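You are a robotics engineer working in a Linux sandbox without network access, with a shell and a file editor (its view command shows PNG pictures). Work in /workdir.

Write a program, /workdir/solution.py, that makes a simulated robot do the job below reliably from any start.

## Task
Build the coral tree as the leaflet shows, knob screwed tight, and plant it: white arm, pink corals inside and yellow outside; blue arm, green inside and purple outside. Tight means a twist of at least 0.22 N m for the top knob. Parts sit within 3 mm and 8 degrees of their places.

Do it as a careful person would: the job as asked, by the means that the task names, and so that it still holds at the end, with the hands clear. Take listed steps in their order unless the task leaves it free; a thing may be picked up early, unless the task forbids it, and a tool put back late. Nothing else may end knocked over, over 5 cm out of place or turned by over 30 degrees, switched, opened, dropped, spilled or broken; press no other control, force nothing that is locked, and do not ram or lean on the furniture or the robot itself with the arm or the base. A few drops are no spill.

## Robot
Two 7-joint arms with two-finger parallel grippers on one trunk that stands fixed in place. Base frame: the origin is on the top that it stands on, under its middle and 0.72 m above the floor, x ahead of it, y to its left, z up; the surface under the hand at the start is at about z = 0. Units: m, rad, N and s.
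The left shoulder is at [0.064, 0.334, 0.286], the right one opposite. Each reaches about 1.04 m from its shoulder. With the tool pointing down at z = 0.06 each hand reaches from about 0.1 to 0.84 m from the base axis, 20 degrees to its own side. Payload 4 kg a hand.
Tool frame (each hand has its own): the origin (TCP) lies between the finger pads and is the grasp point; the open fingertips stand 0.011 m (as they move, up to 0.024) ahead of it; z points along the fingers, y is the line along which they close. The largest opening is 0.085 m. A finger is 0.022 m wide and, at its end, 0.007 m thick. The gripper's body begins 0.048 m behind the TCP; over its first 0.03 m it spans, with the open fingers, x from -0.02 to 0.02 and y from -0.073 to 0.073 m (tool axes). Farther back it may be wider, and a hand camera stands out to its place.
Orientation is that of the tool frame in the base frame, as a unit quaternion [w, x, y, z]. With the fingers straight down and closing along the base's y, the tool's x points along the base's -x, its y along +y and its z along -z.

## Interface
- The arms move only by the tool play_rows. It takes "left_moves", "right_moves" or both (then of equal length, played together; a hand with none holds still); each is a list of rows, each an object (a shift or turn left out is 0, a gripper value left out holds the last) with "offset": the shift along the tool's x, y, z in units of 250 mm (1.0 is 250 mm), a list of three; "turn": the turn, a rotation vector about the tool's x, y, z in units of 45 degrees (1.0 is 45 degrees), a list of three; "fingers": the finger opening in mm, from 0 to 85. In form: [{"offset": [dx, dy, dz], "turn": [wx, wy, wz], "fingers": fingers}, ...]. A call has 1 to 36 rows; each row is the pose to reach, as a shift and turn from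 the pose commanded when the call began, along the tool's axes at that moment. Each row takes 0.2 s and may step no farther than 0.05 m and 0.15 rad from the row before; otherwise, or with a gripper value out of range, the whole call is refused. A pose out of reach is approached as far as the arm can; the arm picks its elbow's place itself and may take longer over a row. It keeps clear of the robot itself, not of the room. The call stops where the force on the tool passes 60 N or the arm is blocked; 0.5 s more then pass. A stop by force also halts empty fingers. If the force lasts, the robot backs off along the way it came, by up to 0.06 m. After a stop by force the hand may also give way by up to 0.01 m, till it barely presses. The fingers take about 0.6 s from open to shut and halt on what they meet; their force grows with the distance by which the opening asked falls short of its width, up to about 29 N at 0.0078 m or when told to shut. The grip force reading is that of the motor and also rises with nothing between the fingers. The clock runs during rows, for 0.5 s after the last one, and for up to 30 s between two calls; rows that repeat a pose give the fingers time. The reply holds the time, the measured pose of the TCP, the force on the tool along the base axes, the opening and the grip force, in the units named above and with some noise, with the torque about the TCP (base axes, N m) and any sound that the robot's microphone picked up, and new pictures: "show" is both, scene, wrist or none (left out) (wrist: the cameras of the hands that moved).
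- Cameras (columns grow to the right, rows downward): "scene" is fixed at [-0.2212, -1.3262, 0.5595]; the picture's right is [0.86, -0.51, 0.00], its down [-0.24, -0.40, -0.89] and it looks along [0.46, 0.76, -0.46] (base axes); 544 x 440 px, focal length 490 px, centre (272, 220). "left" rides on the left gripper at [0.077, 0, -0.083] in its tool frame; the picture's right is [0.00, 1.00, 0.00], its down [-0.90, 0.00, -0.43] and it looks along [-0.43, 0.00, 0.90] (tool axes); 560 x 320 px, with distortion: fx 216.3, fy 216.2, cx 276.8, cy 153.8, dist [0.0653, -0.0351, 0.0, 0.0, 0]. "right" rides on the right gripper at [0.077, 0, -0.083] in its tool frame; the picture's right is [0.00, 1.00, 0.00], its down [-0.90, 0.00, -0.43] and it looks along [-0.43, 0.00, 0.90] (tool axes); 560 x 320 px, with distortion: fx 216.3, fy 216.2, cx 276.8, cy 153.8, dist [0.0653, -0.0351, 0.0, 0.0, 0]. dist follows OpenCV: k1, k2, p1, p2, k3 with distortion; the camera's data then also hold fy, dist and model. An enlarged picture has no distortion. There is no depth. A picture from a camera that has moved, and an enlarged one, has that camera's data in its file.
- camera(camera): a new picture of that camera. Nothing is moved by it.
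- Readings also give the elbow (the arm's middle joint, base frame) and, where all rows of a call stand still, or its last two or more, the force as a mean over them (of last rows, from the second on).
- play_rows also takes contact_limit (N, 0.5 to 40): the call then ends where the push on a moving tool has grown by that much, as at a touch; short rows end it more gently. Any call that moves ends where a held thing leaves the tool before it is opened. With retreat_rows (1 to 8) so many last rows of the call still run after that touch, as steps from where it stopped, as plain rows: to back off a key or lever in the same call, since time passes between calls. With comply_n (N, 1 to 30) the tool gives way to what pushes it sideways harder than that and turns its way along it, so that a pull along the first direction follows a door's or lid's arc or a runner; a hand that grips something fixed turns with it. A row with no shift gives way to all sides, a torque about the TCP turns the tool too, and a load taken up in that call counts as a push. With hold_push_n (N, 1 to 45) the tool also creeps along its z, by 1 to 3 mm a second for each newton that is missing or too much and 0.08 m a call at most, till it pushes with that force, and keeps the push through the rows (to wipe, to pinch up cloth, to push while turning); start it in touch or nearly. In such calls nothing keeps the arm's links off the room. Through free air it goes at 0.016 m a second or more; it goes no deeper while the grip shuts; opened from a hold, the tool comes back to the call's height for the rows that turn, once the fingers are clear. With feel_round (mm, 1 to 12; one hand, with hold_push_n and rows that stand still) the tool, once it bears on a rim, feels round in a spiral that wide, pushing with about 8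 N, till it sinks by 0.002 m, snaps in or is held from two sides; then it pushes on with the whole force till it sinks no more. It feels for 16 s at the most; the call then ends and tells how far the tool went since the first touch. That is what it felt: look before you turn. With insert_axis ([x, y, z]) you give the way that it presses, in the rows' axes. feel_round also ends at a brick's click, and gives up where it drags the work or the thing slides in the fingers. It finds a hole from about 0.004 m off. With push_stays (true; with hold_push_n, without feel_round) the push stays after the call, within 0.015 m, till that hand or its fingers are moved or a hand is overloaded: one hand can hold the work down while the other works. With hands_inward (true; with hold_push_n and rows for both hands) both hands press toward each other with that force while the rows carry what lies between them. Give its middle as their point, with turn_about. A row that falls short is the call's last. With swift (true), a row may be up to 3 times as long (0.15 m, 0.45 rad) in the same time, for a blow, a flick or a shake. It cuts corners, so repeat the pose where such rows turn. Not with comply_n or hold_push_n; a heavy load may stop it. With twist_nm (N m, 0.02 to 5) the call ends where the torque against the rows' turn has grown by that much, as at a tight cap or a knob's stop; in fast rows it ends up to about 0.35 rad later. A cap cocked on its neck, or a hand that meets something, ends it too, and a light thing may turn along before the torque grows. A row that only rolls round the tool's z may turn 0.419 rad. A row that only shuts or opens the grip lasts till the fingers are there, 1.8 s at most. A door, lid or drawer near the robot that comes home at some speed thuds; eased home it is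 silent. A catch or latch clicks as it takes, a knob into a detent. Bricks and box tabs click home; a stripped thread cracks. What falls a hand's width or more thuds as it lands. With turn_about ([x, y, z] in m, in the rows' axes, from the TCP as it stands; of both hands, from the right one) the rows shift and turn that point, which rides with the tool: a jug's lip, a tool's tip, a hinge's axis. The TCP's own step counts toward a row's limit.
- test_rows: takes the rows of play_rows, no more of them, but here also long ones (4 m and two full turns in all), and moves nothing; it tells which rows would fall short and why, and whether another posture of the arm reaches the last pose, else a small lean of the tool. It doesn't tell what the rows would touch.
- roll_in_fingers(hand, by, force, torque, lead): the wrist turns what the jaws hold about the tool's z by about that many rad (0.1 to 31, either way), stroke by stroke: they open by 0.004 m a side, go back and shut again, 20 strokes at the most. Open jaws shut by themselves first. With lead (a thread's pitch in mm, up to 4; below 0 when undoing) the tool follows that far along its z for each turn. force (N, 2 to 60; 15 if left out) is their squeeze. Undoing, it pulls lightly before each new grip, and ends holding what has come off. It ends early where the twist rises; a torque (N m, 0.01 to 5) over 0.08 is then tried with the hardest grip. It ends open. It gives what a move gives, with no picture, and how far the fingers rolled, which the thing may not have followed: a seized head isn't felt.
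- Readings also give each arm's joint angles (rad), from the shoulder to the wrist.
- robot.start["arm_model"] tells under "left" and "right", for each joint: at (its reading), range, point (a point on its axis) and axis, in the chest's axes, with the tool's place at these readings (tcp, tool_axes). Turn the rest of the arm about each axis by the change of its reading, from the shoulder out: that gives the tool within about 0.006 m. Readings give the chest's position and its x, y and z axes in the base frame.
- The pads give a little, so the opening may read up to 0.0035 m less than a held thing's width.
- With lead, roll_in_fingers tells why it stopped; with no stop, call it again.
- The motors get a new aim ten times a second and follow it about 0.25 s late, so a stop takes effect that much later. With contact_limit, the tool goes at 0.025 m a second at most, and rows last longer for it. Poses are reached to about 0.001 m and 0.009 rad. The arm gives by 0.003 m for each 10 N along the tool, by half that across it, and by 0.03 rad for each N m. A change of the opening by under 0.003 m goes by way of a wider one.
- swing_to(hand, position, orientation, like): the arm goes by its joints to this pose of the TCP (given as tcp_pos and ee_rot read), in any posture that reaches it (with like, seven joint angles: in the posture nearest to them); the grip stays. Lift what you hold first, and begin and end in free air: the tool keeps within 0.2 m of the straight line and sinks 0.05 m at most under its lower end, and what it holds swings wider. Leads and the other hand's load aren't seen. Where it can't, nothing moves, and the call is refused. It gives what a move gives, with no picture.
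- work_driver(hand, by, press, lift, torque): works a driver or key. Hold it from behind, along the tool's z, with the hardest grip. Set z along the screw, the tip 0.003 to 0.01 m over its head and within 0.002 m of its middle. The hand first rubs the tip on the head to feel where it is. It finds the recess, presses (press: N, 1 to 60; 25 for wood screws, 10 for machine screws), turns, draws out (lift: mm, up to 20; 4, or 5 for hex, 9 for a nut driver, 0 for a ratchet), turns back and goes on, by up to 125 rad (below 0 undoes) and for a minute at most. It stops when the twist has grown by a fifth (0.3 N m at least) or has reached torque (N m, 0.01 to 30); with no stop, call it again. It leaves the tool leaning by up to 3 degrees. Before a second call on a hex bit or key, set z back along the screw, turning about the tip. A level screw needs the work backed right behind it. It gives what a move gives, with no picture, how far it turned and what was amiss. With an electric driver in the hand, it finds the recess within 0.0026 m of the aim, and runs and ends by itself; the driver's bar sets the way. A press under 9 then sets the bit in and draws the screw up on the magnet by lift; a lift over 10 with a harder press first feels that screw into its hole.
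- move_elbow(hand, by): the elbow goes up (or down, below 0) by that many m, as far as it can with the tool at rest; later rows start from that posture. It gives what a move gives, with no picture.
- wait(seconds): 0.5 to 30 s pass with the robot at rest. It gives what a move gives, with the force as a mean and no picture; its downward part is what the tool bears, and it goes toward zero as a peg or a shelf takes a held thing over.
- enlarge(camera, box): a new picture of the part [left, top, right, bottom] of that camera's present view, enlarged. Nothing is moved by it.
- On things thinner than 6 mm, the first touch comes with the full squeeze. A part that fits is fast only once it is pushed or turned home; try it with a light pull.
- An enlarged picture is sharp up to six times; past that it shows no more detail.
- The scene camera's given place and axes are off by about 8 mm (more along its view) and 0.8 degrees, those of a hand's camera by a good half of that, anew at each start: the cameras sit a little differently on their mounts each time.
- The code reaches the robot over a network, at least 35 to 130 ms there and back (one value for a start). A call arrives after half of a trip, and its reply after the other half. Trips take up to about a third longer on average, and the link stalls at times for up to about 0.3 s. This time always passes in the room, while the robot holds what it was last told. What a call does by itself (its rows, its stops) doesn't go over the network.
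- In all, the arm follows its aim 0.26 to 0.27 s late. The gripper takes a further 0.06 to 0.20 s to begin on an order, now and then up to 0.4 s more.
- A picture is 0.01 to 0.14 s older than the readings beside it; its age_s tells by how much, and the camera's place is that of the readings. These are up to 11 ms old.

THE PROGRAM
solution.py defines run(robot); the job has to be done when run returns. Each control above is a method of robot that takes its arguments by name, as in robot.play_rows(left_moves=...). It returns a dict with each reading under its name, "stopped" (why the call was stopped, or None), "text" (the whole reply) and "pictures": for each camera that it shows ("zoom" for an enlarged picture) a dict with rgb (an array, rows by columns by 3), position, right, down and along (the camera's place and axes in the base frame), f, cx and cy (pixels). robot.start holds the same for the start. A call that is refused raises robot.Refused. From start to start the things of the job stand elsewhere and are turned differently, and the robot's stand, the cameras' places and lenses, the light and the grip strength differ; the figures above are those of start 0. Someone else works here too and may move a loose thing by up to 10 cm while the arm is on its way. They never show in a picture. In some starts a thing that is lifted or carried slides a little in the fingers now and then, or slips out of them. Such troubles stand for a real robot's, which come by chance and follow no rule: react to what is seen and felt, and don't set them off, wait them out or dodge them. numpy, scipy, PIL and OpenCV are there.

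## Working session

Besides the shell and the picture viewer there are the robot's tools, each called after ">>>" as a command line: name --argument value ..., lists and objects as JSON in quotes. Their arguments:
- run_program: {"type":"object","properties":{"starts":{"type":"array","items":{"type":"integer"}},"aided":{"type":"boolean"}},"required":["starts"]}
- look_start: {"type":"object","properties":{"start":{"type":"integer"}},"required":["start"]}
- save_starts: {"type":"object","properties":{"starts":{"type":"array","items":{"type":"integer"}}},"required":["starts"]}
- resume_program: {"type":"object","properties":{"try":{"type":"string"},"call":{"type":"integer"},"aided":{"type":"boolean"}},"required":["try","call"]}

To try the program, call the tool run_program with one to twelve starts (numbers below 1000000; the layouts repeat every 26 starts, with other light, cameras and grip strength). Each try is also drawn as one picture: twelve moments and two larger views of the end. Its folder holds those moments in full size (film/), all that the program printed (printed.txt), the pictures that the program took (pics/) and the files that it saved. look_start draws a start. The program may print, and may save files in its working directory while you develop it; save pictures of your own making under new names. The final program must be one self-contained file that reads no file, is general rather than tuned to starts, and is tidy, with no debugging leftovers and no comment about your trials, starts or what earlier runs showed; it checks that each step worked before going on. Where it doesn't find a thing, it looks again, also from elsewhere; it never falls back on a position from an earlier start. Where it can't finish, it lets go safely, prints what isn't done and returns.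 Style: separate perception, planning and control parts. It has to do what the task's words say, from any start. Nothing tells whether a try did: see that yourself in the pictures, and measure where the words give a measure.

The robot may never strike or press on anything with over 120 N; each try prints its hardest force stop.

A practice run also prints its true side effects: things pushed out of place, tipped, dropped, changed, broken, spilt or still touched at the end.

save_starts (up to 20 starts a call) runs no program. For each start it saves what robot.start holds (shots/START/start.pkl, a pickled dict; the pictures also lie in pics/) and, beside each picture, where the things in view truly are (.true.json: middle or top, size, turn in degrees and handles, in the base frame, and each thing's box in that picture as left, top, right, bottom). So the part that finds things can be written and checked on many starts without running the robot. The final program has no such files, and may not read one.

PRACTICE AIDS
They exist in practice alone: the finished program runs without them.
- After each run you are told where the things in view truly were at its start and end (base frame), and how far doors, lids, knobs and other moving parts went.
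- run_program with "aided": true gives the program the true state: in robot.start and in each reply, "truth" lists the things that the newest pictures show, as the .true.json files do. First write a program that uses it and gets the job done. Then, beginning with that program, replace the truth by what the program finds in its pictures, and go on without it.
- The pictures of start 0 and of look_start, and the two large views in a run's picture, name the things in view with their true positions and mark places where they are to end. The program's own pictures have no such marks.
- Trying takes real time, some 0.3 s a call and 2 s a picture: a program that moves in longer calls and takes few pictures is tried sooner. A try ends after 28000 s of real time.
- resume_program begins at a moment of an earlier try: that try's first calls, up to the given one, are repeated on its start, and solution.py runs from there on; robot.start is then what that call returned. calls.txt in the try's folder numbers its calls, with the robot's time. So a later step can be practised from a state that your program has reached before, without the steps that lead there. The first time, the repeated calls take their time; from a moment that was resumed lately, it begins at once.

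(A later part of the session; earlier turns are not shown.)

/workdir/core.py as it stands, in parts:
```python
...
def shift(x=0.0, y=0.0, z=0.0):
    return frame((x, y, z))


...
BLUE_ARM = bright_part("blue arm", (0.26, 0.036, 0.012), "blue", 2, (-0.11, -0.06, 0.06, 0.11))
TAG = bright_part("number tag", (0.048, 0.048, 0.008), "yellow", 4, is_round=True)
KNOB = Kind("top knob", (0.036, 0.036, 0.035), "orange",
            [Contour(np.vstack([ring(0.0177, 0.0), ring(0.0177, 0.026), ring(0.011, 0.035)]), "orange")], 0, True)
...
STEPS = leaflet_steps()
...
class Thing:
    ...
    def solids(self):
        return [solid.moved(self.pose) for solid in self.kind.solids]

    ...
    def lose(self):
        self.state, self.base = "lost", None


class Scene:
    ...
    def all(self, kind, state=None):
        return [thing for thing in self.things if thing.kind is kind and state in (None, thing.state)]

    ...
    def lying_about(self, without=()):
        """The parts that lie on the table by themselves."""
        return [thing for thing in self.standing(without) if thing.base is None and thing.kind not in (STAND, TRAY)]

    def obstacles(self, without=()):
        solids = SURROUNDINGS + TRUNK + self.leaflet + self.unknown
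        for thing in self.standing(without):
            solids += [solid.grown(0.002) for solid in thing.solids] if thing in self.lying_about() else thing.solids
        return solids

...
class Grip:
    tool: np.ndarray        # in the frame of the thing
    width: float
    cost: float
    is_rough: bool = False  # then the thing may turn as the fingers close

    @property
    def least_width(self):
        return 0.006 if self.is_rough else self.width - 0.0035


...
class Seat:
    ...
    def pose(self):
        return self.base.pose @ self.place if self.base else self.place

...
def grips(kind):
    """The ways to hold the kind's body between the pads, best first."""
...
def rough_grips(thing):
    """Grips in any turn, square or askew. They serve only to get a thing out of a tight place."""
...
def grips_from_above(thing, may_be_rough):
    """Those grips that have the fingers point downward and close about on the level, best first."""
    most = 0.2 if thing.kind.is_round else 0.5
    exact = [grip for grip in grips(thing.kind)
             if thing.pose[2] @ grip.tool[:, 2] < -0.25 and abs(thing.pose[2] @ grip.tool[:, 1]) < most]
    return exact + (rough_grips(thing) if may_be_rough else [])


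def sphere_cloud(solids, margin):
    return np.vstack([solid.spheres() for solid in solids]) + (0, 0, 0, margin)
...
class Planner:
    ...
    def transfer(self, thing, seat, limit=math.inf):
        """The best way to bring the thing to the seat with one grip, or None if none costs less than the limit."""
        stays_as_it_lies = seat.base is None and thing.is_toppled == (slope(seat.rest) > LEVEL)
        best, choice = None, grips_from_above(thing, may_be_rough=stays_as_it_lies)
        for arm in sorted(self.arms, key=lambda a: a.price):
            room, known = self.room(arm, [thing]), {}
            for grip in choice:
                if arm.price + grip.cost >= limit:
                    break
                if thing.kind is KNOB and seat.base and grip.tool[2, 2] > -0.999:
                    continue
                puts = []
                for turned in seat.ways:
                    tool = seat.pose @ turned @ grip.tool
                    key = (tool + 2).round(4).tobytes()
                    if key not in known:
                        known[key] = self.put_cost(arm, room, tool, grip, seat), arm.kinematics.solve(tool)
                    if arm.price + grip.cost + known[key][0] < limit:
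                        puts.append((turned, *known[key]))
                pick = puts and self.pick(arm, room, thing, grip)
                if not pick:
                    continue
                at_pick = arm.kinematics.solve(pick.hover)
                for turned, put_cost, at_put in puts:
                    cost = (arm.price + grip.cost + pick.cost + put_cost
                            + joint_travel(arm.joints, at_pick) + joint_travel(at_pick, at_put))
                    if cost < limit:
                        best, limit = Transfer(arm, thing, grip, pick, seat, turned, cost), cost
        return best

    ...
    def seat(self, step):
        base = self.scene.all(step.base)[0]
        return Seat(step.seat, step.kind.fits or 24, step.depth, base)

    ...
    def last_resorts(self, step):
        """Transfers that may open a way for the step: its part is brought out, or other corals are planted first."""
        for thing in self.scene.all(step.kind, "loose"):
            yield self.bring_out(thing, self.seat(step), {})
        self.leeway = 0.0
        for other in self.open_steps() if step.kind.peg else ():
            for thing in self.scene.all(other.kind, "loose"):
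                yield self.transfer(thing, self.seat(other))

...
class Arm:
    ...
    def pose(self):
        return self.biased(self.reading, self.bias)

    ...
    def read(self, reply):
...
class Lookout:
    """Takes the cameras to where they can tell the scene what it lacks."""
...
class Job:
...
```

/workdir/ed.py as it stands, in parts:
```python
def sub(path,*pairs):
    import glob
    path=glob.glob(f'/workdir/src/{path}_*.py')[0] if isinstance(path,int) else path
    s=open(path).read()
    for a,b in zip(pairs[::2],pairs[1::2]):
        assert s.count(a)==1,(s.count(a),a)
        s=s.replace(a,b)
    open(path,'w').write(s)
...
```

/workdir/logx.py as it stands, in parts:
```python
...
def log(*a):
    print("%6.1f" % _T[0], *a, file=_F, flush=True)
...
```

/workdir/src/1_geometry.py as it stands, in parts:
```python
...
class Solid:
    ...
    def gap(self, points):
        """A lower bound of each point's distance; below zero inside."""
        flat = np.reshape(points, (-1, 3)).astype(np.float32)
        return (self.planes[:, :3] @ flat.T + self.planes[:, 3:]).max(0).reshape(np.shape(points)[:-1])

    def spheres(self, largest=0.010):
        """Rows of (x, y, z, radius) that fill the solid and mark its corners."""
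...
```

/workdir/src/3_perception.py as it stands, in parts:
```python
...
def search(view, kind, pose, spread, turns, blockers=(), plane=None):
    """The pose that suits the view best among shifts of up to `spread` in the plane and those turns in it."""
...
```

```bash
cd /workdir && cat logx.py | cut -c1-260; sed -n '/^def close_up/,/^def /p;/^RISING/p;/^PLANAR/,+8p' src/[23]_*.py; grep -n "^TAG\|^WEIGHT\|^KNOB\|^STEPS\|^SHORT\|^LONG\|^STAND" -A3 src/2_kit.py | cut -c1-200
```

```text
import pickle as _pk, time as _tm, traceback as _tb, sys as _sys
np.set_printoptions(precision=2, suppress=True, linewidth=220)
_LOG = {"pics": [], "events": []}
_F = None
_T = [0.0]
def log(*a):
    print("%6.1f" % _T[0], *a, file=_F, flush=True)
def lean(pose): return math.acos(np.clip(pose[2, 2], -1, 1))
def _p(T):
    return "%s yaw %.1f lean %.1f" % (np.round(T[:3, 3] * 1e3, 1), math.degrees(math.atan2(T[1, 0], T[0, 0])), math.degrees(lean(T)))
def _wrap(cls, name, after):
    f = getattr(cls, name)
    def g(self, *a, **k):
        t = _tm.time()
        try:
            r = f(self, *a, **k)
        except Exception as e:
            log("!!", name, repr(e)[:300]); raise
        after(self, r, a, k, _tm.time() - t)
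        return r
    setattr(cls, name, g)
class _Spy:
    def __init__(s, r): s._r = r
    def __getattr__(s, n):
        f = getattr(s._r, n)
        if n in ("start", "Refused"): return f
        def g(**k):
            try: r = f(**k)
            except s._r.Refused as e: log("!! refused:", str(e)[:400]); raise
            _Spy.n += 1; _Spy.last = r
            _T[0] = r.get("t", _T[0])
            extra = [l for l in r["text"].split("\n") if not l.startswith(("left", "right", "chest", "t:", "truth", "hardest", "stops so") + ("stopped",) * (n == "play_rows"))]
            if extra and n != "enlarge" and (n != "wait" or "heard" in str(extra)): log("   text:", extra)
            return r
        return g
_Spy.n = 0
def _state(a):
    return "#%d %s %s err %s F %s M %s op %.1f q %s" % (_Spy.n, a.side[0], _p(a.pose), np.round((a.reading - a.aim)[:3, 3] * 1e3, 1), np.array(_Spy.last[a.side + "_force"]), a.torque, a.opening * 1e3, a.joints)
_wrap(Arm, "play", lambda a, r, x, k, t: log("  play", len(x[0]), k or "", _state(a), r or ""))
_wrap(Arm, "swing", lambda a, r, x, k, t: log("  swing", _state(a), "" if r else "!! REFUSED %s" % x[0]))
def _pic(a, v, x, k, t):
    p = dict(_Spy.last["pictures"]["zoom"]); v.number = len(_LOG["pics"])
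    p.update(hand=a.side, opening=a.opening, joints=a.joints, truth=_Spy.last.get("truth"), call=_Spy.n, error=a.camera.error.copy(), gains=a.camera.gains,
             tag="/".join(f.name for f in _tb.extract_stack()[-6:-2] if f.name != "g")[-28:],
             things=[(t.kind.name, t.pose.copy(), t.state) for t in _JOB[0].scene.things], load=a.load and (a.load.kind.name, a.in_hand.copy()))
    _LOG["pics"].append(p); log("  pic", v.number, p["tag"], "bias", a.bias * 1e3)
_wrap(Arm, "photograph", _pic)
_JOB = []
_wrap(Job, "__init__", lambda j, *a: _JOB.append(j))
_wrap(Scene, "candidates", lambda s, r, a, k, t: log("candidates", a[1].name, "%.1fs" % t, [(round(float(x.quality), 2), _p(x.pose)[:-9]) for x in r[:4]]))
_dl = detect_leaning
def detect_leaning(views, kind, *a):
    t = _tm.time(); r = _dl(views, kind, *a)
    log("candidates leaning", kind.name, [v.number for v in views], "%.1fs" % (_tm.time() - t), [(round(float(x.quality), 2), _p(x.pose @ frame(kind.middle))) for x in [r] if x])
    return r
_locate = locate
def locate(view, kind, pose, blockers=(), *a, **k):
    seen = _locate(view, kind, pose, blockers, *a, **k)
    name = _sys._getframe(1).f_code.co_name
    if name in ("locate_held", "update_by_hole", "is_at_hand"): _seen(name, view, kind, pose, blockers, seen)
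    return seen
_wrap(Scene, "sight", lambda s, r, a, k, t: _seen("sight%d" % len(a[0]), a[0][0], a[1].kind, a[1].pose, s.blockers(a[1]), r))
def _seen(name, view, kind, pose, blockers, seen):
        d = inverse(view.tool) @ seen.pose @ inverse(pose) @ view.tool
        m = apply(seen.pose, kind.middle) - apply(pose, kind.middle)
        log("    seen", kind.name, name, "q %.2f sight %.2f col %.2f" % (seen.quality, seen.in_sight, colour_share(view, kind, seen.pose, blockers)), "d", m * 1e3, "tool", m @ view.tool[:3, :3] * 1e3, "rot", rotation_vector(d) / DEGREE)
_wrap(Scene, "lacks", lambda s, r, a, k, t: log("    lacks", a[1].kind.name, r, crown_shares(a[0], [a[1].pose], s.blockers(a[1]))))
_wrap(Thing, "lose", lambda s, *a: log("LOST", s.kind.name))
_wrap(Scene, "review", lambda s, *a: log("    reviewed", [(t.kind.name, _p(t.pose)[:-9]) for t in s.things if t.kind in ARMS + (STAND, TRAY)]))
_wrap(Job, "deliver", lambda *a: None)
_wrap(Job, "fetch", lambda *a: None)
_wrap(Job, "build", lambda *a: None)
_check = Arm.check_grip
def _checked(a, stopped):
    try:
        _check(a, stopped)
    except Mishap:
        log("DROP", _state(a), _Spy.last["stopped"]); raise
Arm.check_grip = _checked
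def _plan(p):
    return "%s %s tilt %.0f off %.0f gap %.0f cost %.2f (pick %.2f) from %s to %s" % (p.thing.kind.name, p.arm.side, math.degrees(math.asin(p.grip.tool[2, 0])), p.grip.tool[0, 3] * 1e3, (p.pick.opening - p.grip.width) * 500, p.cost, p.pick.cost, _p(p.thing.pos
_f = Job.fetch
def _fetch(j, p):
    log("FETCH", _plan(p)); _LOG["events"].append((_Spy.n, _snap(j))); return _f(j, p)
Job.fetch = _fetch
def _snap(j):
    s = j.scene
    return dict(things=[(t.kind.name, t.pose.copy(), s.things.index(t.base) if t.base else None, t.state) for t in s.things], span=s.span,
                leaflet=[(x.pose, x.size) for x in s.leaflet], unknown=[(x.pose, x.size) for x in s.unknown],
                arms=[(dict(a.camera.__dict__), a.is_parked, a.bias, a.aim) for a in j.arms])
_run = run
def run(robot):
    global _F
    _F = open("log.txt", "w"); t = _tm.time()
    _LOG["start"] = _Spy(robot).start
    try:
        _run(_Spy(robot))
    except BaseException:
        print(_tb.format_exc()[-900:]); log(_tb.format_exc())
    finally:
        _pk.dump(_LOG, open("log.pkl", "wb"))
        print("sim %.0f s, real %.0f s, %d calls, %d pictures" % (_T[0], _tm.time() - t, _Spy.n, len(_LOG["pics"])))
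def close_up(kind):
    """The kind as it shows between the fingers: by its top as well as its silhouette, against any background."""
    faces = [contour for contour in kind.contours if not contour.is_hole]
    if faces[0].facing is not None:
        more = [Contour(np.vstack([face.corners for face in faces]), kind.colour + " white dark")]
    else:
        more = [Contour(faces[0].corners[4:], "white dark", Z)] * (kind.colour == "dark")
    return replace(kind, contours=kind.contours + more)


@lru_cache(None)
def peg_hole(colour):
116:STAND = Kind("stand", (0.22, 0.13, PLATE_TOP), "slate",
117-             [Contour(rectangle(0.219, 0.129, PLATE_TOP - 0.0003), "slate", Z),
118-              Contour(np.vstack([ring(0.004, POST_TOP), ring(0.004, STUD_TOP - 0.001)]), "white")],
119-             extras=[slab(0.02, 0.02, 0, POST_TOP), cylinder(0.009, POST_TOP, STUD_TOP)]
--
122:WEIGHT = dark_part("ballast weight", (0.06, 0.048, 0.016), 2, through_holes(0.016, False, (-0.016, 0.016), 0.005), 0.0005)
123:SHORT_COLLAR = dark_part("short collar", (0.03, 0.03, 0.025), 4, through_holes(0.025))
124:LONG_COLLAR = bright_part("long collar", (0.03, 0.03, 0.05), "white", 4)
125-WHITE_ARM = bright_part("white arm", (0.31, 0.036, 0.012), "white", 2, (-0.13, -0.08, 0.08, 0.13))
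126-BLUE_ARM = bright_part("blue arm", (0.26, 0.036, 0.012), "blue", 2, (-0.11, -0.06, 0.06, 0.11))
127:TAG = bright_part("number tag", (0.048, 0.048, 0.008), "yellow", 4, is_round=True)
128:KNOB = Kind("top knob", (0.036, 0.036, 0.035), "orange",
129-            [Contour(np.vstack([ring(0.0177, 0.0), ring(0.0177, 0.026), ring(0.011, 0.035)]), "orange")], 0, True)
130-PINK, GREEN, YELLOW, PURPLE = coral("pink", 0.036), coral("green", 0.028), coral("yellow", 0.051), coral("purple", 0.043)
131-ARMS, CORALS = (WHITE_ARM, BLUE_ARM), (PINK, GREEN, YELLOW, PURPLE)
--
160:STEPS = leaflet_steps()
161-KIT = [STAND, TRAY] + [step.kind for step in STEPS]
162-
163-WIDE_OPEN = 0.085
```

```bash
cd /workdir && cat > t61.py <<'E'
# end-of-insert gap per delivery, from the logs
import re,glob,sys,collections,numpy as np
from core import STEPS
D={s.kind.name:[] for s in STEPS}
for s in STEPS: D[s.kind.name].append((s.seat[2,3],s.depth))
res=collections.defaultdict(list)
for f in sorted(glob.glob('runs/0[23][0-9]_*/log.txt')):
    if int(f[5:8])<26: continue
    L=open(f).read().split('\n'); name=None
    for i,l in enumerate(L):
        m=re.search(r'FETCH (\w+ \w+) .*tilt (\S+) .* to \[([^\]]*)\]',l)
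        if m: name=m[1]; tilt=m[2]; to=[float(x) for x in m[3].split()]
        if 'check_aim' in l and name:
            plays=[]
            for k in L[i+1:i+25]:
                if ' play ' in k:
                    z=float(re.search(r'#\d+ \w \[([^\]]*)\]',k)[1].split()[2])
                    if plays and not ('contact_limit' in k or 'feel' in k): break
                    plays.append((z,'stopped in' in k,'feel' in k))
                elif 'swing' in k or ' pic ' in k: break
            if len(plays)<2 or to[2]<1: continue
            depth=min(D[name],key=lambda d:abs(d[0]*1e3-to[2]))[1]
            goal=plays[0][0]-1e3*max(depth+.035,.06)
            res[name.split()[1]].append((round(plays[-1][0]-goal,1),f[5:-8],tilt,any(p[2] for p in plays)))
for k,v in res.items():
    g=np.array([x[0] for x in v]); print(k,len(g),np.percentile(g,[5,50,90,97]),'felt',sum(x[3] for x in v),[x for x in v if x[0]>2.2][:14])
E
python t61.py; grep -n "RISING\|^PLANAR\|^FREE\|^TURNING\|^SLIDING\|^ROCKING" src/3_perception.py | head; sed -n '/^def refine/,/^def locate_held/p' src/3_perception.py; sed -n '/^def bright_part/,/^def /p;/^def rests/,/^def /p' src/2_kit.py
```

```text
weight 116 [-0.6   0.6   3.1   6.19] felt 8 [(4.8, '026_start129', '-22', False), (4.5, '027_start111', '-12', False), (3.3, '027_start119', '-0', False), (4.1, '028_start1', '-12', False), (4.4, '028_start6', '-12', False), (2.9, '029_start217', '-0', False), (146.0, '029_start220', '-22', False), (3.6, '029_start220', '-22', True), (137.2, '031_start233', '-22', False), (7.0, '031_start233', '-22', False), (5.2, '032_start273', '-12', False), (4.7, '032_start276', '-0', False), (7.4, '032_start278', '-22', False)]
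collar 165 [-0.4   0.5   2.22 10.74] felt 7 [(2.8, '026_start126', '12', False), (3.2, '027_start106', '-48', False), (2.6, '027_start106', '-48', False), (4.0, '027_start119', '-48', False), (10.1, '027_start119', '-0', True), (148.6, '028_start2', '-90', False), (23.9, '028_start6', '22', False), (2.3, '029_start229', '-48', False), (3.8, '030_start231', '-12', False), (2.8, '031_start233', '-30', False), (2.9, '032_start273', '-48', False), (4.2, '032_start276', '-48', False), (18.1, '032_start276', '-48', True), (18.5, '032_start276', '-48', True)]
arm 105 [-0.38  0.5   1.2   2.  ] felt 0 [(2.5, '029_start227', '-22', False), (3.6, '030_start231', '-22', False)]
tag 51 [-0.45  0.3   1.2   2.1 ] felt 0 [(2.4, '027_start111', '-0', False), (7.2, '034_start17', '90', False)]
knob 47 [1.26 2.2  2.8  3.11] felt 0 [(2.7, '026_start126', '-0', False), (2.6, '026_start128', '-0', False), (2.6, '026_start129', '-0', False), (3.7, '027_start111', '-0', False), (2.3, '027_start115', '-0', False), (2.4, '027_start119', '-0', False), (2.4, '028_start1', '-0', False), (2.8, '028_start2', '-0', False), (2.8, '029_start214', '-0', False), (2.8, '029_start218', '-0', False), (2.5, '029_start220', '-0', False), (2.4, '029_start221', '-0', False), (3.3, '029_start222', '-0', False), (2.8, '029_start229', '-0', False)]
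coral 376 [-1.9  0.3  1.2  1.8] felt 41 [(2.3, '026_start129', '-12', False), (9.3, '028_start10', '-48', True), (3.6, '029_start217', '-12', True), (2.9, '032_start259', '-0', False)]
228:SLIDING, PLANAR, ROCKING = (0.02, 0.02, 0, 0, 0, 0), (0.02, 0.02, 0, 0, 0, 0.5), (0.02, 0.02, 0, 0, 0.1, 0.5)
229:TURNING, RISING, FREE = (0, 0, 0, 0, 0, 0.05), (0.001, 0.001, 0.02, 0, 0, 0.05), (0.02, 0.02, 0.02, 0.5, 0.5, 0.5)
def refine(views, kind, pose, blockers=(), plane=None, freedom=PLANAR, reaches=(0.003, 0.0015, 0.001)):
    """Fits the kind's contours to the edges near them.

    `freedom` tells how far the thing may shift along and turn about the axes of `plane`, by default the table's.
    """
    plane = frame(apply(pose, kind.middle)) if plane is None else plane
    moves = np.diag(freedom)[np.nonzero(freedom)]
    local = inverse(plane) @ pose
    amounts = np.zeros(len(moves))
    scales = [view.scale(plane[:3, 3]) for view in views]
    tolerances = [max(0.7, 0.0003 * scale) for scale in scales]
    for reach in reaches:
        edges = [find_edges(view, kind, pose, blockers, reach) for view in views]
        trust = np.concatenate([e.trust for e in edges])

        def misses(values):
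            moved = plane @ twist(values @ moves) @ local
            return np.concatenate([e.misses(moved) / t for e, t in zip(edges, tolerances)])

        for softness in (reach / 0.0007, 1.5, 1.0):
            now = misses(amounts)
            slopes = np.array([(misses(amounts + d) - now) / 1e-3 for d in np.eye(len(moves)) * 1e-3])
            weighted = slopes * trust / (1 + (now / softness) ** 2)
            amounts -= np.linalg.solve(weighted @ slopes.T + 10 * np.eye(len(moves)), weighted @ now + 10 * amounts)
        pose = plane @ twist(amounts @ moves) @ local
    strength = np.concatenate([e.strength for e in edges])
    quality = np.mean(strength * np.exp(-(misses(amounts) / 2) ** 2)) if len(strength) >= 12 else 0.0
    return Sighting(pose, float(quality), edges)


def search(view, kind, pose, spread, turns, blockers=(), plane=None):
    """The pose that suits the view best among shifts of up to `spread` in the plane and those turns in it."""
    plane = frame(apply(pose, kind.middle)) if plane is None else plane
    scale = view.scale(plane[:3, 3])
    step = max(spread / 8, 0.001, 1.2 / scale)
    line = np.arange(-np.ceil(spread / step), np.ceil(spread / step) + 1) * step
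    shifts = np.array(list(itertools.product(line, line))) @ plane[:3, :2].T
    best = (-np.inf, pose)
    for by in turns:
        turned = plane @ turn(Z * by) @ inverse(plane) @ pose
        points, normals, numbers, _ = outline(view, kind, turned, blockers, 80)
        total = np.zeros(len(shifts))
        for number in np.unique(numbers):
            mine = numbers == number
            pixels = view.project(apply(turned, points[mine]) + shifts[:, None])
            steps = np.array([sample(view.steps(cue, max(0.7, 0.45 * step * scale)), pixels)
                              for cue in kind.contours[number].cues.split()])
            across = (steps * normals[mine]).sum(-1)
            along = abs(steps[..., 0] * normals[mine, 1] - steps[..., 1] * normals[mine, 0])
            total += (np.tanh(np.maximum(across - 0.5 * along, 0).max(0) * 0.8) * view.contains(pixels)).sum(1)
        score = total / (len(points) + 5) - 0.02 * np.linalg.norm(shifts, axis=1) / spread
        if score.max() > best[0]:
            best = (score.max(), frame(shifts[score.argmax()]) @ turned)
    return best[1]


def turns_within(kind, limit):
    """Turns of up to `limit` to either side, close enough to each other for a search."""
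    n = int(np.ceil(limit / min(0.003 / kind.radius, 0.12)))
    return sorted(np.linspace(-limit, limit, 2 * n + 1), key=abs)


def locate(view, kind, pose, blockers=(), spread=0.010, swivel=0.1, plane=None):
    """Finds a thing that is near that pose."""
    rough = search(view, kind, pose, spread, turns_within(kind, swivel), blockers, plane)
    return refine([view], kind, rough, blockers, plane)


def locate_roughly(view, kind, pose, blockers, spread):
    """Like locate, for a camera that is not calibrated yet: the thing may seem nearer or farther than it is."""
    sight = apply(pose, kind.middle) - view.eye
    nearer = [frame(by * sight / np.linalg.norm(sight)) @ pose for by in np.linspace(-0.024, 0.024, 7)]
    return max((locate(view, kind, each, blockers, spread, 0.03) for each in nearer), key=lambda s: s.quality)


def between_pads(kind, in_hand):
    """A pose in the tool frame as the shut pads leave it: centred between them and square to them."""
    closing = in_hand[1, :3]
    across = closing * (1, 1, 0) if kind.is_round else np.round(closing)
    across = in_hand[:3, :3] @ across / np.linalg.norm(across)
    squared = turn(np.cross(across, Y)) @ in_hand
    return shift(y=-apply(squared, kind.middle)[1]) @ squared


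def locate_held(view, kind, in_hand):
def bright_part(name, size, colour, fits, round_at=(), is_round=False):
    """A part whose upper face stands out from its shaded sides."""
    corners = np.vstack([ring(size[0] / 2, z, corners=36) if is_round else rectangle(*size[:2], z) for z in (size[2], 0.0)])
    faces = [Contour(corners[(corners - corners.mean(0)) @ facing > 0], colour, facing)
             for facing in (Z, -Z) + (X, -X, Y, -Y) * (not is_round)]
    return Kind(name, size, colour, faces + through_holes(size[2], True, round_at, colour=colour), fits, is_round)


def dark_part(name, size, fits, holes, bevel=0.0003):
def rests(kind):
    """The poses in which the kind can lie on a level face: upright, and for a stocky one on its side."""
    is_stocky = kind.size[2] > 0.8 * kind.size[0]
    return [np.eye(4)] + [shift(z=kind.size[0] / 2) @ turn(Y * np.pi / 2)] * is_stocky


def leanings(kind):
```

View /workdir/runs/034_start17/film.png

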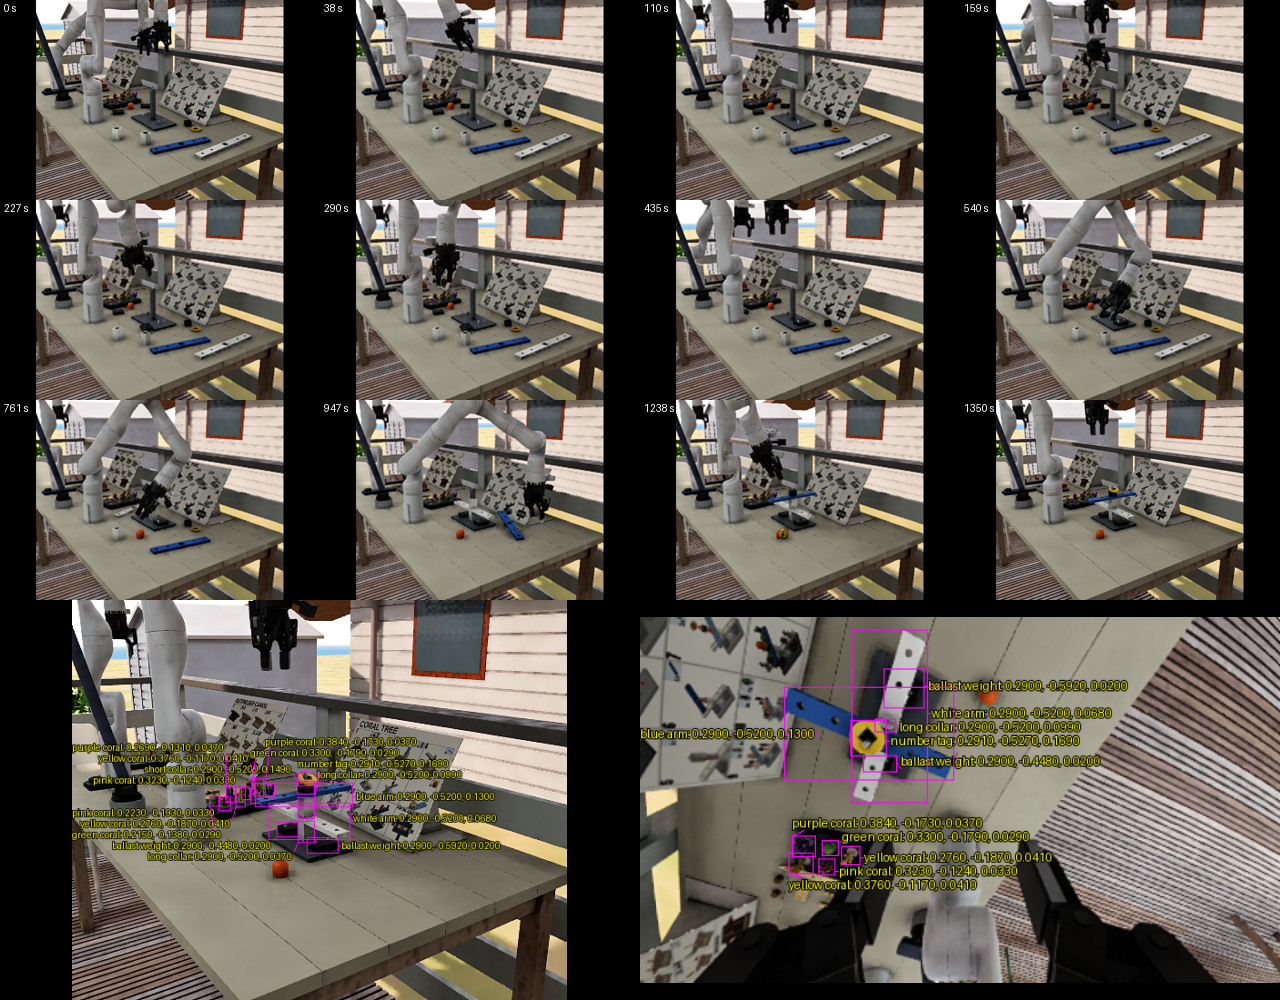

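```bash
cd /workdir && python - <<'E'
from ed import *
sub(5,'''    most = 0.2 if thing.kind.is_round else 0.5
    exact = [grip for grip in grips(thing.kind)
             if thing.pose[2] @ grip.tool[:, 2] < -0.25 and abs(thing.pose[2] @ grip.tool[:, 1]) < most]
    return exact + (rough_grips(thing) if may_be_rough else [])
''','''    most = 0.2 if thing.kind.is_round else 0.5
    found = [grip for grip in grips(thing.kind)
             if thing.pose[2] @ grip.tool[:, 2] < -0.25 and abs(thing.pose[2] @ grip.tool[:, 1]) < most]
    if thing.kind is TAG and thing.is_toppled:      # the turn of its square hole shows well only when it lies flat
        found = [replace(grip, is_rough=True) for grip in found]
    return found + (rough_grips(thing) if may_be_rough else [])
''',
'''                if thing.kind is KNOB and seat.base and grip.tool[2, 2] > -0.999:
''','''                if seat.base and (grip.is_rough or thing.kind is KNOB and grip.tool[2, 2] > -0.999):
''',
'''is_rough: bool = False  # then the thing may turn as the fingers close''','''is_rough: bool = False  # then the thing's turn in the fingers is not known well''')
sub(7,'''            for thing in self.scene.all(step.kind, "loose"):
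                thing.lose()
''','''            parts = self.scene.all(step.kind, "loose")
            for thing in parts + self.scene.neighbours(parts):
                thing.lose()
''')
sub(4,'''    def obstacles(self, without=()):''','''    def neighbours(self, parts):
        """The other parts that lie about within a finger's breadth of these."""
        return [thing for thing in self.lying_about(parts)
                if any(part.solids[0].gap(thing.solids[0].spheres()[:, :3]).min() < 0.03 for part in parts)]

    def obstacles(self, without=()):''')
E
python build.py logx.py; cat mkres.py; cat dropc.py; sed -n '/^class Solid/,/^def block/p' src/1_geometry.py; sed -n '/^def detect(/,/^def detect_leaning/p' src/3_perception.py
```

```text
"""mkres.py RUN EVENT_PATTERN SEED -> resx.py (state embedded); prints the call to resume at"""
import pickle,sys,base64,zlib
run,pat,seed=sys.argv[1:4]
G=pickle.load(open(f'runs/{run}/log.pkl','rb')); F=[l for l in open(f'runs/{run}/log.txt') if 'FETCH' in l]
k=next(i for i,l in enumerate(F) if pat in l); n,S=G['events'][k]
st=dict(G['start']); st['pictures']={s:{**p,'rgb':p['rgb']*0} for s,p in st['pictures'].items()}
blob=base64.b64encode(zlib.compress(pickle.dumps((st,S))))
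open('resx.py','w').write(f'''
import base64 as _b, zlib as _z
_ST, _S = _pk.loads(_z.decompress(_b.b64decode({blob!r})))
_SEED = {seed}
_ga = _Spy.__getattr__
def _ga2(s, n):
    return {{**_ST, **{{k: v for k, v in s._r.start.items() if k.startswith(("left_", "right_"))}}}} if n == "start" else _ga(s, n)
_Spy.__getattr__ = _ga2
def _survey(self):
    s, S, B = self.scene, _S, {{k.name: k for k in KIT}}
    s.things = [Thing(B[n], p.copy(), None, st) for n, p, b, st in S["things"]]
    for t, (n, p, b, st) in zip(s.things, S["things"]): t.base = None if b is None else s.things[b]
    s.span = S["span"]; s.leaflet = [Solid(*x) for x in S["leaflet"]]; s.unknown = [Solid(*x) for x in S["unknown"]]
    for a, (c, parked, bias, aim) in zip(self.arms, S["arms"]):
        a.camera.__dict__.update(c); a.is_parked, a.bias, a.aim = parked, bias, aim
        a.read(a.robot.wait(seconds=0.5))
    _JOB[0].is_tight = bool(s.all(KNOB, "fitted"))
    if "_RNG" in globals(): _RNG.append(np.random.default_rng(_SEED))
Lookout.survey = _survey
''')
print(F[k][:100],'call',n)
_f2 = Job.fetch; _DONE = set(); _RNG = []
def _fetch2(j, p):
    _f2(j, p)
    t, arm = p.thing, p.arm
    if not _RNG: _RNG.append(np.random.default_rng(int(j.scene.things[1].pose[0, 3] * 1e3)))
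    rng = _RNG[0]
    if t in _DONE or t.is_toppled: return
    _DONE.add(t)
    if rng.uniform() > (0.6 if t.kind.peg else 0.3 if t.kind in (LONG_COLLAR, KNOB, SHORT_COLLAR) else 0): return
    a = rng.uniform(0, 6.28); side = np.array([math.cos(a), math.sin(a), 0]) * rng.choice([.003, .005, .008])
    if not t.kind.peg:
        arm.move(shift(z=-.02) @ arm.pose @ turn(Y * (.8 if arm.pose[2, 0] < 0 else -.8)))
    start = arm.pose; w = arm.opening
    arm.play([np.r_[side @ start[:3, :3], 0, 0, 0] * k for k in range(1, 5)], w + .012)
    log('!! FORCED', t.kind.name)
    arm.set_fingers(0.0)
Job.fetch = _fetch2
class Solid:
    """A box or an upright cylinder, kept as ten planes so that many are tested at once."""

    NORMALS = np.vstack([ring(1, 0, corners=8), Z, -Z])

    def __init__(self, pose, size, is_round=False):
        self.pose, self.size, self.is_round = pose, np.array(size, float), is_round
        reach = np.abs(self.NORMALS) @ self.size / 2
        if is_round:
            reach[:8] = self.size[0] / 2
        normals = self.NORMALS @ pose[:3, :3].T
        self.planes = np.c_[normals, -reach - normals @ pose[:3, 3]].astype(np.float32)
        half = np.abs(pose[:3, :3]) @ self.size / 2
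        self.low, self.high = pose[:3, 3] - half, pose[:3, 3] + half

    def moved(self, pose):
        return Solid(pose @ self.pose, self.size, self.is_round)

    def grown(self, margin):
        return Solid(self.pose, self.size + 2 * margin, self.is_round)

    def corners(self):
        shape = ring(0.5, 0, corners=12) if self.is_round else rectangle(1, 1, 0)
        return apply(self.pose, np.vstack([shape - Z / 2, shape + Z / 2]) * self.size)

    def gap(self, points):
        """A lower bound of each point's distance; below zero inside."""
        flat = np.reshape(points, (-1, 3)).astype(np.float32)
        return (self.planes[:, :3] @ flat.T + self.planes[:, 3:]).max(0).reshape(np.shape(points)[:-1])

    def spheres(self, largest=0.010):
        """Rows of (x, y, z, radius) that fill the solid and mark its corners."""
        radius = min(largest, self.size.min() / 2)
        room = self.size / 2 - radius
        axes = [np.linspace(-r, r, int(np.ceil(2 * r / (1.6 * radius) - 1e-6)) + 1) for r in room]
        centres = np.array(list(itertools.product(*axes)))
        if self.is_round:
            out = np.linalg.norm(centres[:, :2], axis=1, keepdims=True)
            centres[:, :2] *= np.minimum(1, room[0] / (out + 1e-9))
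        return np.vstack([np.insert(apply(self.pose, centres), 3, radius, axis=1),
                          np.insert(self.corners(), 3, 0, axis=1)])


def block(xs, ys, zs):
def detect(view, kind, blockers, rest, most=5):
    """Sightings of the kind anywhere in the view, in the pose `rest` shifted and turned on the level."""
    cell = 0.002 if kind.radius < 0.05 else 0.004
    middle = apply(rest, kind.middle)
    shows_top = kind.contours[0].facing is not None and abs(rest[2, :3]).max() > 0.999
    height = kind.solids[0].moved(rest).high[2] if shows_top else middle[2]
    likeness, valid, places = table_map(view, view.likeness(kind.colour), height, cell, blockers)
    if valid.sum() < 100:
        return []
    likeness = np.where(valid, likeness, np.median(likeness[valid]))
    period = 2 * np.pi / (kind.fits or 24) if rest[2, 2] > 0.999 else 2 * np.pi
    yaws = np.linspace(0, period, int(np.ceil(period / min(0.012 / kind.radius, 0.27))), endpoint=False)
    answers = np.array([cv2.filter2D(likeness, -1, stencil(kind, turn(Z * yaw) @ rest, cell),
                                     borderType=cv2.BORDER_REPLICATE) for yaw in yaws])
    best = answers.max(0) * (valid | (kind.radius > 0.05))      # the middle of a large thing may be hidden
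    sightings = []
    for _ in range(most):
        at = np.unravel_index(best.argmax(), best.shape)
        if best[at] < 0.15:
            break
        best[np.linalg.norm(places - places[at], axis=2) < max(0.02, kind.size[1] / 2)] = 0
        pose = on_table(*places[at][:2], yaws[answers[:, at[0], at[1]].argmax()]) @ shift(*-middle[:2]) @ rest
        swivel = period / 2 if kind.radius < 0.05 and kind.fits else period / len(yaws)
        seen = by_colour(locate(view, kind, pose, blockers, 0.004 + 2 * cell, swivel), kind, blockers)
        seen.quality *= min(1.0, seen.in_sight / 0.7)
        sightings.append(seen)
    return sightings


def apart(sightings, kind):
    """The sightings from the best on, without those that are at the place of a better one."""
    kept = []
    for seen in sorted(sightings, key=lambda s: -s.quality):
        if all(distance(seen.pose @ frame(kind.middle), other.pose @ frame(kind.middle)) > 0.015 for other in kept):
            kept.append(seen)
    return kept


def detect_parts(views, kind, blockers, rest):
    """Like detect, but each sighting is fitted and rated in all views that show it."""
    for seen in apart([seen for view in views for seen in detect(view, kind, blockers, rest) if seen.quality > 0.35], kind):
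        showing = [view for view in views if outline(view, kind, seen.pose, blockers)[3] > 0.8 * seen.in_sight]
        seen = by_colour(refine(showing or [seen.edges[0].view], kind, seen.pose, blockers), kind, blockers)
        yield replace(seen, quality=seen.quality * min(1.0, seen.in_sight / 0.7))


def detect_leaning(views, kind, blockers, guesses=()):
```

```bash
cd /workdir && grep -n "DROP" -B6 -A6 runs/032_start260/log.txt | cut -c1-200; sed -n 218,226p runs/032_start260/calls.txt | cut -c1-200
```

```text
176- 228.1   play 1  #90 r [ 166.7 -367.5   26.4] yaw -13.6 lean 150.0 err [-0.9 -0.5  0.7] F [1.2 0.5 2.8] M [ 0.06  0.08 -0.03] op 47.9 q [-0.28  0.7   0.02  2.45  0.03  0.52  0.02] 
177- 229.5   play 4  #91 r [ 168.2 -367.5   46.1] yaw -13.6 lean 150.1 err [ 0.7 -0.6  0.4] F [-0.1 -0.4 -4.7] M [-0.02 -0.04 -0.01] op 47.9 q [-0.27  0.62  0.02  2.44  0.03  0.59  0.02] 
178- 230.7   play 3  #92 r [ 166.9 -366.2  107.9] yaw -13.6 lean 150.1 err [-0.6  0.7  2.2] F [ 0.1 -0.3 -4.4] M [0.02 0.04 0.  ] op 47.9 q [-0.27  0.4   0.01  2.41  0.02  0.85  0.03] 
179- 234.3    text: ['stopped (right hand): the held thing left the tool; the commanded pose is now the measured one']
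180- 234.3 LOST ballast weight
181- 235.5   play 1  #94 r [ 472.4 -236.5  124.1] yaw 101.6 lean 150.0 err [-0.1 -0.6 -0.4] F [-0.2 -0.1 -0.7] M [-0.01  0.01 -0.01] op 60.4 q [ 0.55  0.63 -0.02  1.79  0.59  1.02  0.81] 
182: 235.5 DROP #94 r [ 472.4 -236.5  124.1] yaw 101.6 lean 150.0 err [-0.1 -0.6 -0.4] F [-0.2 -0.1 -0.7] M [-0.01  0.01 -0.01] op 60.4 q [ 0.55  0.63 -0.02  1.79  0.59  1.02  0.81] None
183- 235.5 !! swing Mishap('the ballast weight has slipped out of the fingers')
184- 235.5 !! deliver Mishap('the ballast weight has slipped out of the fingers')
185- 235.5 candidates ballast weight 0.0s []
186- 237.2   play 5  #95 r [ 472.5 -237.3  282.7] yaw 101.0 lean 150.1 err [ 0.1 -0.8 -1.4] F [ 0.1  1.1 -0.5] M [-0.01 -0.02 -0.02] op 60.4 q [ 0.52  0.41 -0.06  1.56  0.51  1.41  1.04] 
187- 244.6   swing #96 r [ 443.1 -223.2  342.6] yaw -30.1 lean 155.0 err [-0.1  0.4  0.1] F [ 0.6  0.6 -0.2] M [ 0.02 -0.01 -0.02] op 60.4 q [ 0.64  0.04  0.08  1.8   0.42  1.12 -1.23] 
188- 245.7   pic 20 unt/<genexpr>/glance/look_at bias [-0.21  0.38  0.54  0.27  0.94  0.08]
--
320- 496.9   play 1  #218 r [ 238.1 -826.1   26.7] yaw -179.1 lean 168.2 err [-0.9 -0.9  0.2] F [ 0.8 -0.5 -0.1] M [ 0.02  0.08 -0.02] op 36.2 q [-1.33  0.83  0.03  1.62 -0.36  0.68 -1.5 ] 
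321- 498.3   play 4  #219 r [ 239.3 -826.    45.7] yaw -179.0 lean 168.3 err [ 0.2 -0.9 -0.9] F [-0.4 -0.1 -0.9] M [ 0.01  0.08 -0.01] op 36.2 q [-1.32  0.79  0.04  1.62 -0.35  0.72 -1.51] 
322- 499.5   play 3  #220 r [ 241.1 -825.6  106.2] yaw -179.3 lean 168.0 err [ 2.  -0.5 -0.4] F [ 0.  -0.5 -1.9] M [0.02 0.01 0.02] op 36.2 q [-1.32  0.69  0.04  1.57 -0.31  0.86 -1.58] 
323- 502.6    text: ['stopped (right hand): the held thing left the tool; the commanded pose is now the measured one']
324- 502.6 LOST blue arm
325- 503.9   play 1  #222 r [ 311.  -745.8  176.9] yaw -130.1 lean 168.2 err [-2.1 -1.1 -0.7] F [ 0.  -0.5  0.4] M [ 0.   -0.01  0.  ] op 48.7 q [-1.14  0.59  0.02  1.49 -0.21  1.15 -1.02] 
326: 503.9 DROP #222 r [ 311.  -745.8  176.9] yaw -130.1 lean 168.2 err [-2.1 -1.1 -0.7] F [ 0.  -0.5  0.4] M [ 0.   -0.01  0.  ] op 48.7 q [-1.14  0.59  0.02  1.49 -0.21  1.15 -1.02] None
327- 503.9 !! swing Mishap('the blue arm has slipped out of the fingers')
328- 503.9 !! deliver Mishap('the blue arm has slipped out of the fingers')
329- 505.4   play 3  #223 r [ 308.9 -745.7  255.2] yaw -130.5 lean 168.3 err [-2.1  0.1 -1.7] F [-0.2  0.6 -0.3] M [ 0.    0.01 -0.01] op 48.7 q [-1.13  0.52  0.04  1.36 -0.21  1.36 -1.06] 
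330- 510.9   swing #224 r [ 324.4 -519.8  327.9] yaw 180.0 lean 155.1 err [-0.4 -0.2  0.4] F [-0.1 -0.7 -0.3] M [-0.01  0.01 -0.01] op 48.7 q [-0.43  0.32  0.03  1.5   0.18  1.72 -2.69] 
331- 511.9   pic 37 eview/inspect/glance/look_at bias [ 0.28  0.21  0.32  0.24 -0.06  0.38]
332- 524.8   swing #227 r [ 255.1 -519.4  326.9] yaw -0.0 lean 155.0 err [ 0.   0.2 -0.6] F [ 0.2 -0.2  0.1] M [0.   0.   0.01] op 48.7 q [-1.21 -0.24  0.03  2.09 -0.44  1.18  1.39] 
218 496.9 s play_rows
219 498.3 s play_rows
220 499.5 s play_rows
221 502.6 s swing_to
222 503.9 s play_rows
223 505.4 s play_rows
224 510.9 s swing_to
225 511.9 s wait
226 512.0 s enlarge
```

```bash
cd /workdir && python mkres.py 032_start260 "blue arm" 1 && cat > lostx.py <<'E'
_sv = Lookout.survey
def _survey2(self):
    _sv(self)
    for a in self.arms: a.aim = a.reading
    self.arms[0].is_parked = False
    t = self.scene.all(BLUE_ARM)[0]; t.pose = shift(.311, -.746, .15); t.lose()
Lookout.survey = _survey2
_f3 = Job.fetch
def _fetch3(j, p):
    if p.thing.kind is KNOB and p.seat.base: raise RuntimeError("enough")
    _f3(j, p)
Job.fetch = _fetch3
E
python build.py logx.py resx.py lostx.py
```

```text
 482.4 FETCH blue arm right tilt -12 off -33 gap 11 cost 1.03 (pick 0.00) from [ 272.5 -824.2    0.  call 209
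```

>>> resume_program --try "032_start260" --call 222 --aided true

```text
start 260: the program ran to its end; ended at 955 s after 204 calls; force stops 0; side effects: none; picture: runs/035_start260/film.png
truly, at the start (base frame, m): ballast weight middle [0.162, -0.366, 0.008], turned -104.0 degrees; ballast weight middle [0.395, -0.311, 0.008], turned -84.0 degrees; long collar middle [0.105, -0.747, 0.025], turned -65.0 degrees; white arm middle [0.247, -0.917, 0.006], turned -6.0 degrees; long collar middle [0.16, -0.674, 0.025], turned -97.0 degrees; blue arm middle [0.272, -0.825, 0.006], turned 1.0 degrees; short collar middle [0.298, -0.75, 0.013], turned -85.0 degrees; number tag middle [0.337, -0.678, 0.004], turned -88.0 degrees; pink coral middle [0.186, -0.188, 0.033], turned -103.0 degrees; pink coral middle [0.304, -0.158, 0.033], turned -53.0 degrees; yellow coral middle [0.356, -0.171, 0.041], turned -103.0 degrees; yellow coral middle [0.238, -0.2, 0.041], turned -53.0 degrees; green coral middle [0.199, -0.133, 0.029], turned -103.0 degrees; green coral middle [0.291, -0.213, 0.029], turned -53.0 degrees; purple coral middle [0.251, -0.146, 0.037], turned -103.0 degrees; purple coral middle [0.343, -0.226, 0.037], turned -53.0 degrees
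truly, at the end (base frame, m): ballast weight middle [0.289, -0.448, 0.02], turned -90.0 degrees; ballast weight middle [0.29, -0.591, 0.02], turned 90.0 degrees; long collar middle [0.29, -0.519, 0.037], turned 0.0 degrees; white arm middle [0.29, -0.52, 0.068], turned 90.0 degrees; long collar middle [0.289, -0.52, 0.099], turned 0.0 degrees; blue arm middle [0.29, -0.519, 0.13], turned 0.0 degrees; short collar middle [0.29, -0.52, 0.149], turned -90.0 degrees; number tag middle [0.29, -0.519, 0.165], turned -90.0 degrees; pink coral middle [0.186, -0.188, 0.033], turned -103.0 degrees; pink coral middle [0.304, -0.158, 0.033], turned -53.0 degrees; yellow coral middle [0.356, -0.171, 0.041], turned -103.0 degrees; yellow coral middle [0.238, -0.2, 0.041], turned -53.0 degrees; green coral middle [0.199, -0.133, 0.029], turned -103.0 degrees; green coral middle [0.291, -0.213, 0.029], turned -53.0 degrees; purple coral middle [0.251, -0.146, 0.037], turned -103.0 degrees; purple coral middle [0.343, -0.226, 0.037], turned -53.0 degrees
Giving up, as enough.
Not done: top knob, pink coral, pink coral, yellow coral, yellow coral, green coral, green coral, purple coral, purple coral, tightening the knob.
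sim 955 s, real 437 s, 204 calls, 37 pictures
```

```bash
cd /workdir && grep -E "FETCH|candidates|LOST|!!|heard|stopped" runs/035_start260/log.txt | sed -e 's/  */ /g' | cut -c1-200 | head -60
```

```text
 504.7 LOST blue arm
 504.7 candidates blue arm 0.0s []
 509.9 candidates blue arm 0.9s []
 521.0 candidates blue arm 0.9s []
 533.7 candidates blue arm 0.8s []
 545.4 candidates blue arm 0.8s []
 553.7 candidates blue arm 1.0s []
 565.0 candidates blue arm 0.9s []
 580.2 candidates blue arm 0.8s []
 593.9 candidates blue arm 0.7s []
 600.1 candidates blue arm 0.3s []
 606.4 candidates blue arm 0.3s []
 613.7 candidates blue arm 0.5s []
 618.5 candidates blue arm 0.7s []
 630.6 candidates blue arm 0.3s []
 643.9 candidates blue arm 0.3s []
 656.3 candidates blue arm 0.3s []
 656.3 candidates leaning blue arm [0] 2.1s [(0.97, '[ 301.9 -791.5 29.5] yaw 19.9 lean 86.1')]
 707.6 candidates leaning blue arm [15, 16, 17, 18] 12.6s [(0.81, '[ 298. -792.9 17.1] yaw 19.7 lean 89.6')]
 707.6 FETCH blue arm right tilt 0 off -30 gap 11 cost 6.47 (pick 0.00) from [ 296. -787.2 17. ] yaw 19.7 lean 89.6 to [ 300. -843.1 18.3] yaw -0.0 lean 89.6
 761.4 play 6 {'contact_limit': 8} #94 r [ 261. -849.6 36.5] yaw -179.9 lean 178.5 err [0.5 0. 0. ] F [0. 0.1 0.5] M [-0.01 0.08 -0.03] op 12.1 q [-1.19 0.87 0.04 1.44 -0.08 0.83 -1.87] stopped in row
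 767.8 LOST blue arm
 767.8 candidates blue arm 0.0s []
 774.8 candidates blue arm 1.0s [(0.9, '[ 292.8 -831.5 0. ] yaw -0.2'), (0.41, '[ 268.2 -831.4 0. ] yaw -0.2')]
 795.3 candidates blue arm 2.3s [(0.92, '[ 292.7 -831.7 0. ] yaw -0.2')]
 795.3 FETCH blue arm right tilt -12 off 33 gap 11 cost 1.03 (pick 0.08) from [ 292.7 -831.7 0. ] yaw -0.2 lean 0.0 to [ 289.9 -519.6 124. ] yaw 0.1 lean 0.0
 834.8 FETCH short collar right tilt -0 off -0 gap 11 cost 0.84 (pick 0.00) from [ 298.1 -749.9 0. ] yaw 4.7 lean 0.0 to [ 290.3 -519.4 136. ] yaw 0.2 lean 0.0
 868.5 FETCH number tag right tilt -12 off 2 gap 11 cost 0.47 (pick 0.03) from [ 336.7 -676.8 0. ] yaw 1.8 lean 0.0 to [ 290.1 -519.3 161. ] yaw 0.1 lean 0.0
 901.0 FETCH top knob left tilt 12 off -1 gap 11 cost 2.36 (pick 0.00) from [ 230.6 -301.3 0. ] yaw -9.2 lean 0.0 to [ 460. -229.1 0. ] yaw 15.0 lean 0.0
 945.1 !! build RuntimeError('enough')
```

```bash
cd /workdir && python mkres.py 034_start17 "number tag right tilt 90" 1 && cat > stopx.py <<'E'
_f3 = Job.fetch
def _fetch3(j, p):
    if p.thing.kind is _STOP and p.seat.base: raise RuntimeError("enough")
    _f3(j, p)
Job.fetch = _fetch3
E
echo "_STOP = PINK" > tmp/s.py; python build.py logx.py resx.py stopx.py tmp/s.py
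```

```text
1263.6 FETCH number tag right tilt 90 off -0 gap 11 cost 7.97 (pick 2.54) from [ 144.8 -678.    24.1 call 551
```

>>> resume_program --try "034_start17" --call 551 --aided true

```text
start 17: the program ran to its end; ended at 1583 s after 53 calls; force stops 0; side effects: none; picture: runs/036_start17/film.png
truly, at the start (base frame, m): ballast weight middle [0.206, -0.301, 0.008], turned -110.0 degrees; ballast weight middle [0.388, -0.292, 0.008], turned -122.0 degrees; long collar middle [0.051, -0.606, 0.025], turned -63.0 degrees; white arm middle [0.372, -0.923, 0.006], turned 3.0 degrees; long collar middle [0.125, -0.718, 0.025], turned -75.0 degrees; blue arm middle [0.23, -0.82, 0.006], turned -9.0 degrees; short collar middle [0.398, -0.661, 0.013], turned -112.0 degrees; number tag middle [0.392, -0.725, 0.004], turned -85.0 degrees; pink coral middle [0.223, -0.193, 0.033], turned -83.0 degrees; pink coral middle [0.323, -0.124, 0.033], turned -33.0 degrees; yellow coral middle [0.376, -0.117, 0.041], turned -83.0 degrees; yellow coral middle [0.276, -0.187, 0.041], turned -33.0 degrees; green coral middle [0.215, -0.138, 0.029], turned -83.0 degrees; green coral middle [0.33, -0.179, 0.029], turned -33.0 degrees; purple coral middle [0.269, -0.131, 0.037], turned -83.0 degrees; purple coral middle [0.384, -0.173, 0.037], turned -33.0 degrees
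truly, at the end (base frame, m): ballast weight middle [0.29, -0.447, 0.02], turned -90.0 degrees; ballast weight middle [0.289, -0.592, 0.02], turned -90.0 degrees; long collar middle [0.289, -0.52, 0.099], turned 0.0 degrees; white arm middle [0.289, -0.519, 0.068], turned 90.0 degrees; long collar middle [0.289, -0.519, 0.037], turned -90.0 degrees; blue arm middle [0.289, -0.52, 0.13], turned 0.0 degrees; short collar middle [0.289, -0.52, 0.149], turned -90.0 degrees; number tag middle [0.138, -0.718, 0.004], turned -1.0 degrees; pink coral middle [0.223, -0.193, 0.033], turned -83.0 degrees; pink coral middle [0.323, -0.124, 0.033], turned -33.0 degrees; yellow coral middle [0.376, -0.117, 0.041], turned -83.0 degrees; yellow coral middle [0.276, -0.187, 0.041], turned -33.0 degrees; green coral middle [0.215, -0.138, 0.029], turned -83.0 degrees; green coral middle [0.33, -0.179, 0.029], turned -33.0 degrees; purple coral middle [0.269, -0.131, 0.037], turned -83.0 degrees; purple coral middle [0.384, -0.173, 0.037], turned -33.0 degrees
Trying again, as the number tag is not where it was.
Trying again, as the number tag is not where it was.
Trying again, as the number tag is not where it was.
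Trying again, as the number tag is not where it was.
Giving up, as the number tag is not where it was.
Not done: number tag, top knob, pink coral, pink coral, yellow coral, yellow coral, green coral, green coral, purple coral, purple coral, tightening the knob.
sim 1583 s, real 441 s, 53 calls, 15 pictures
```

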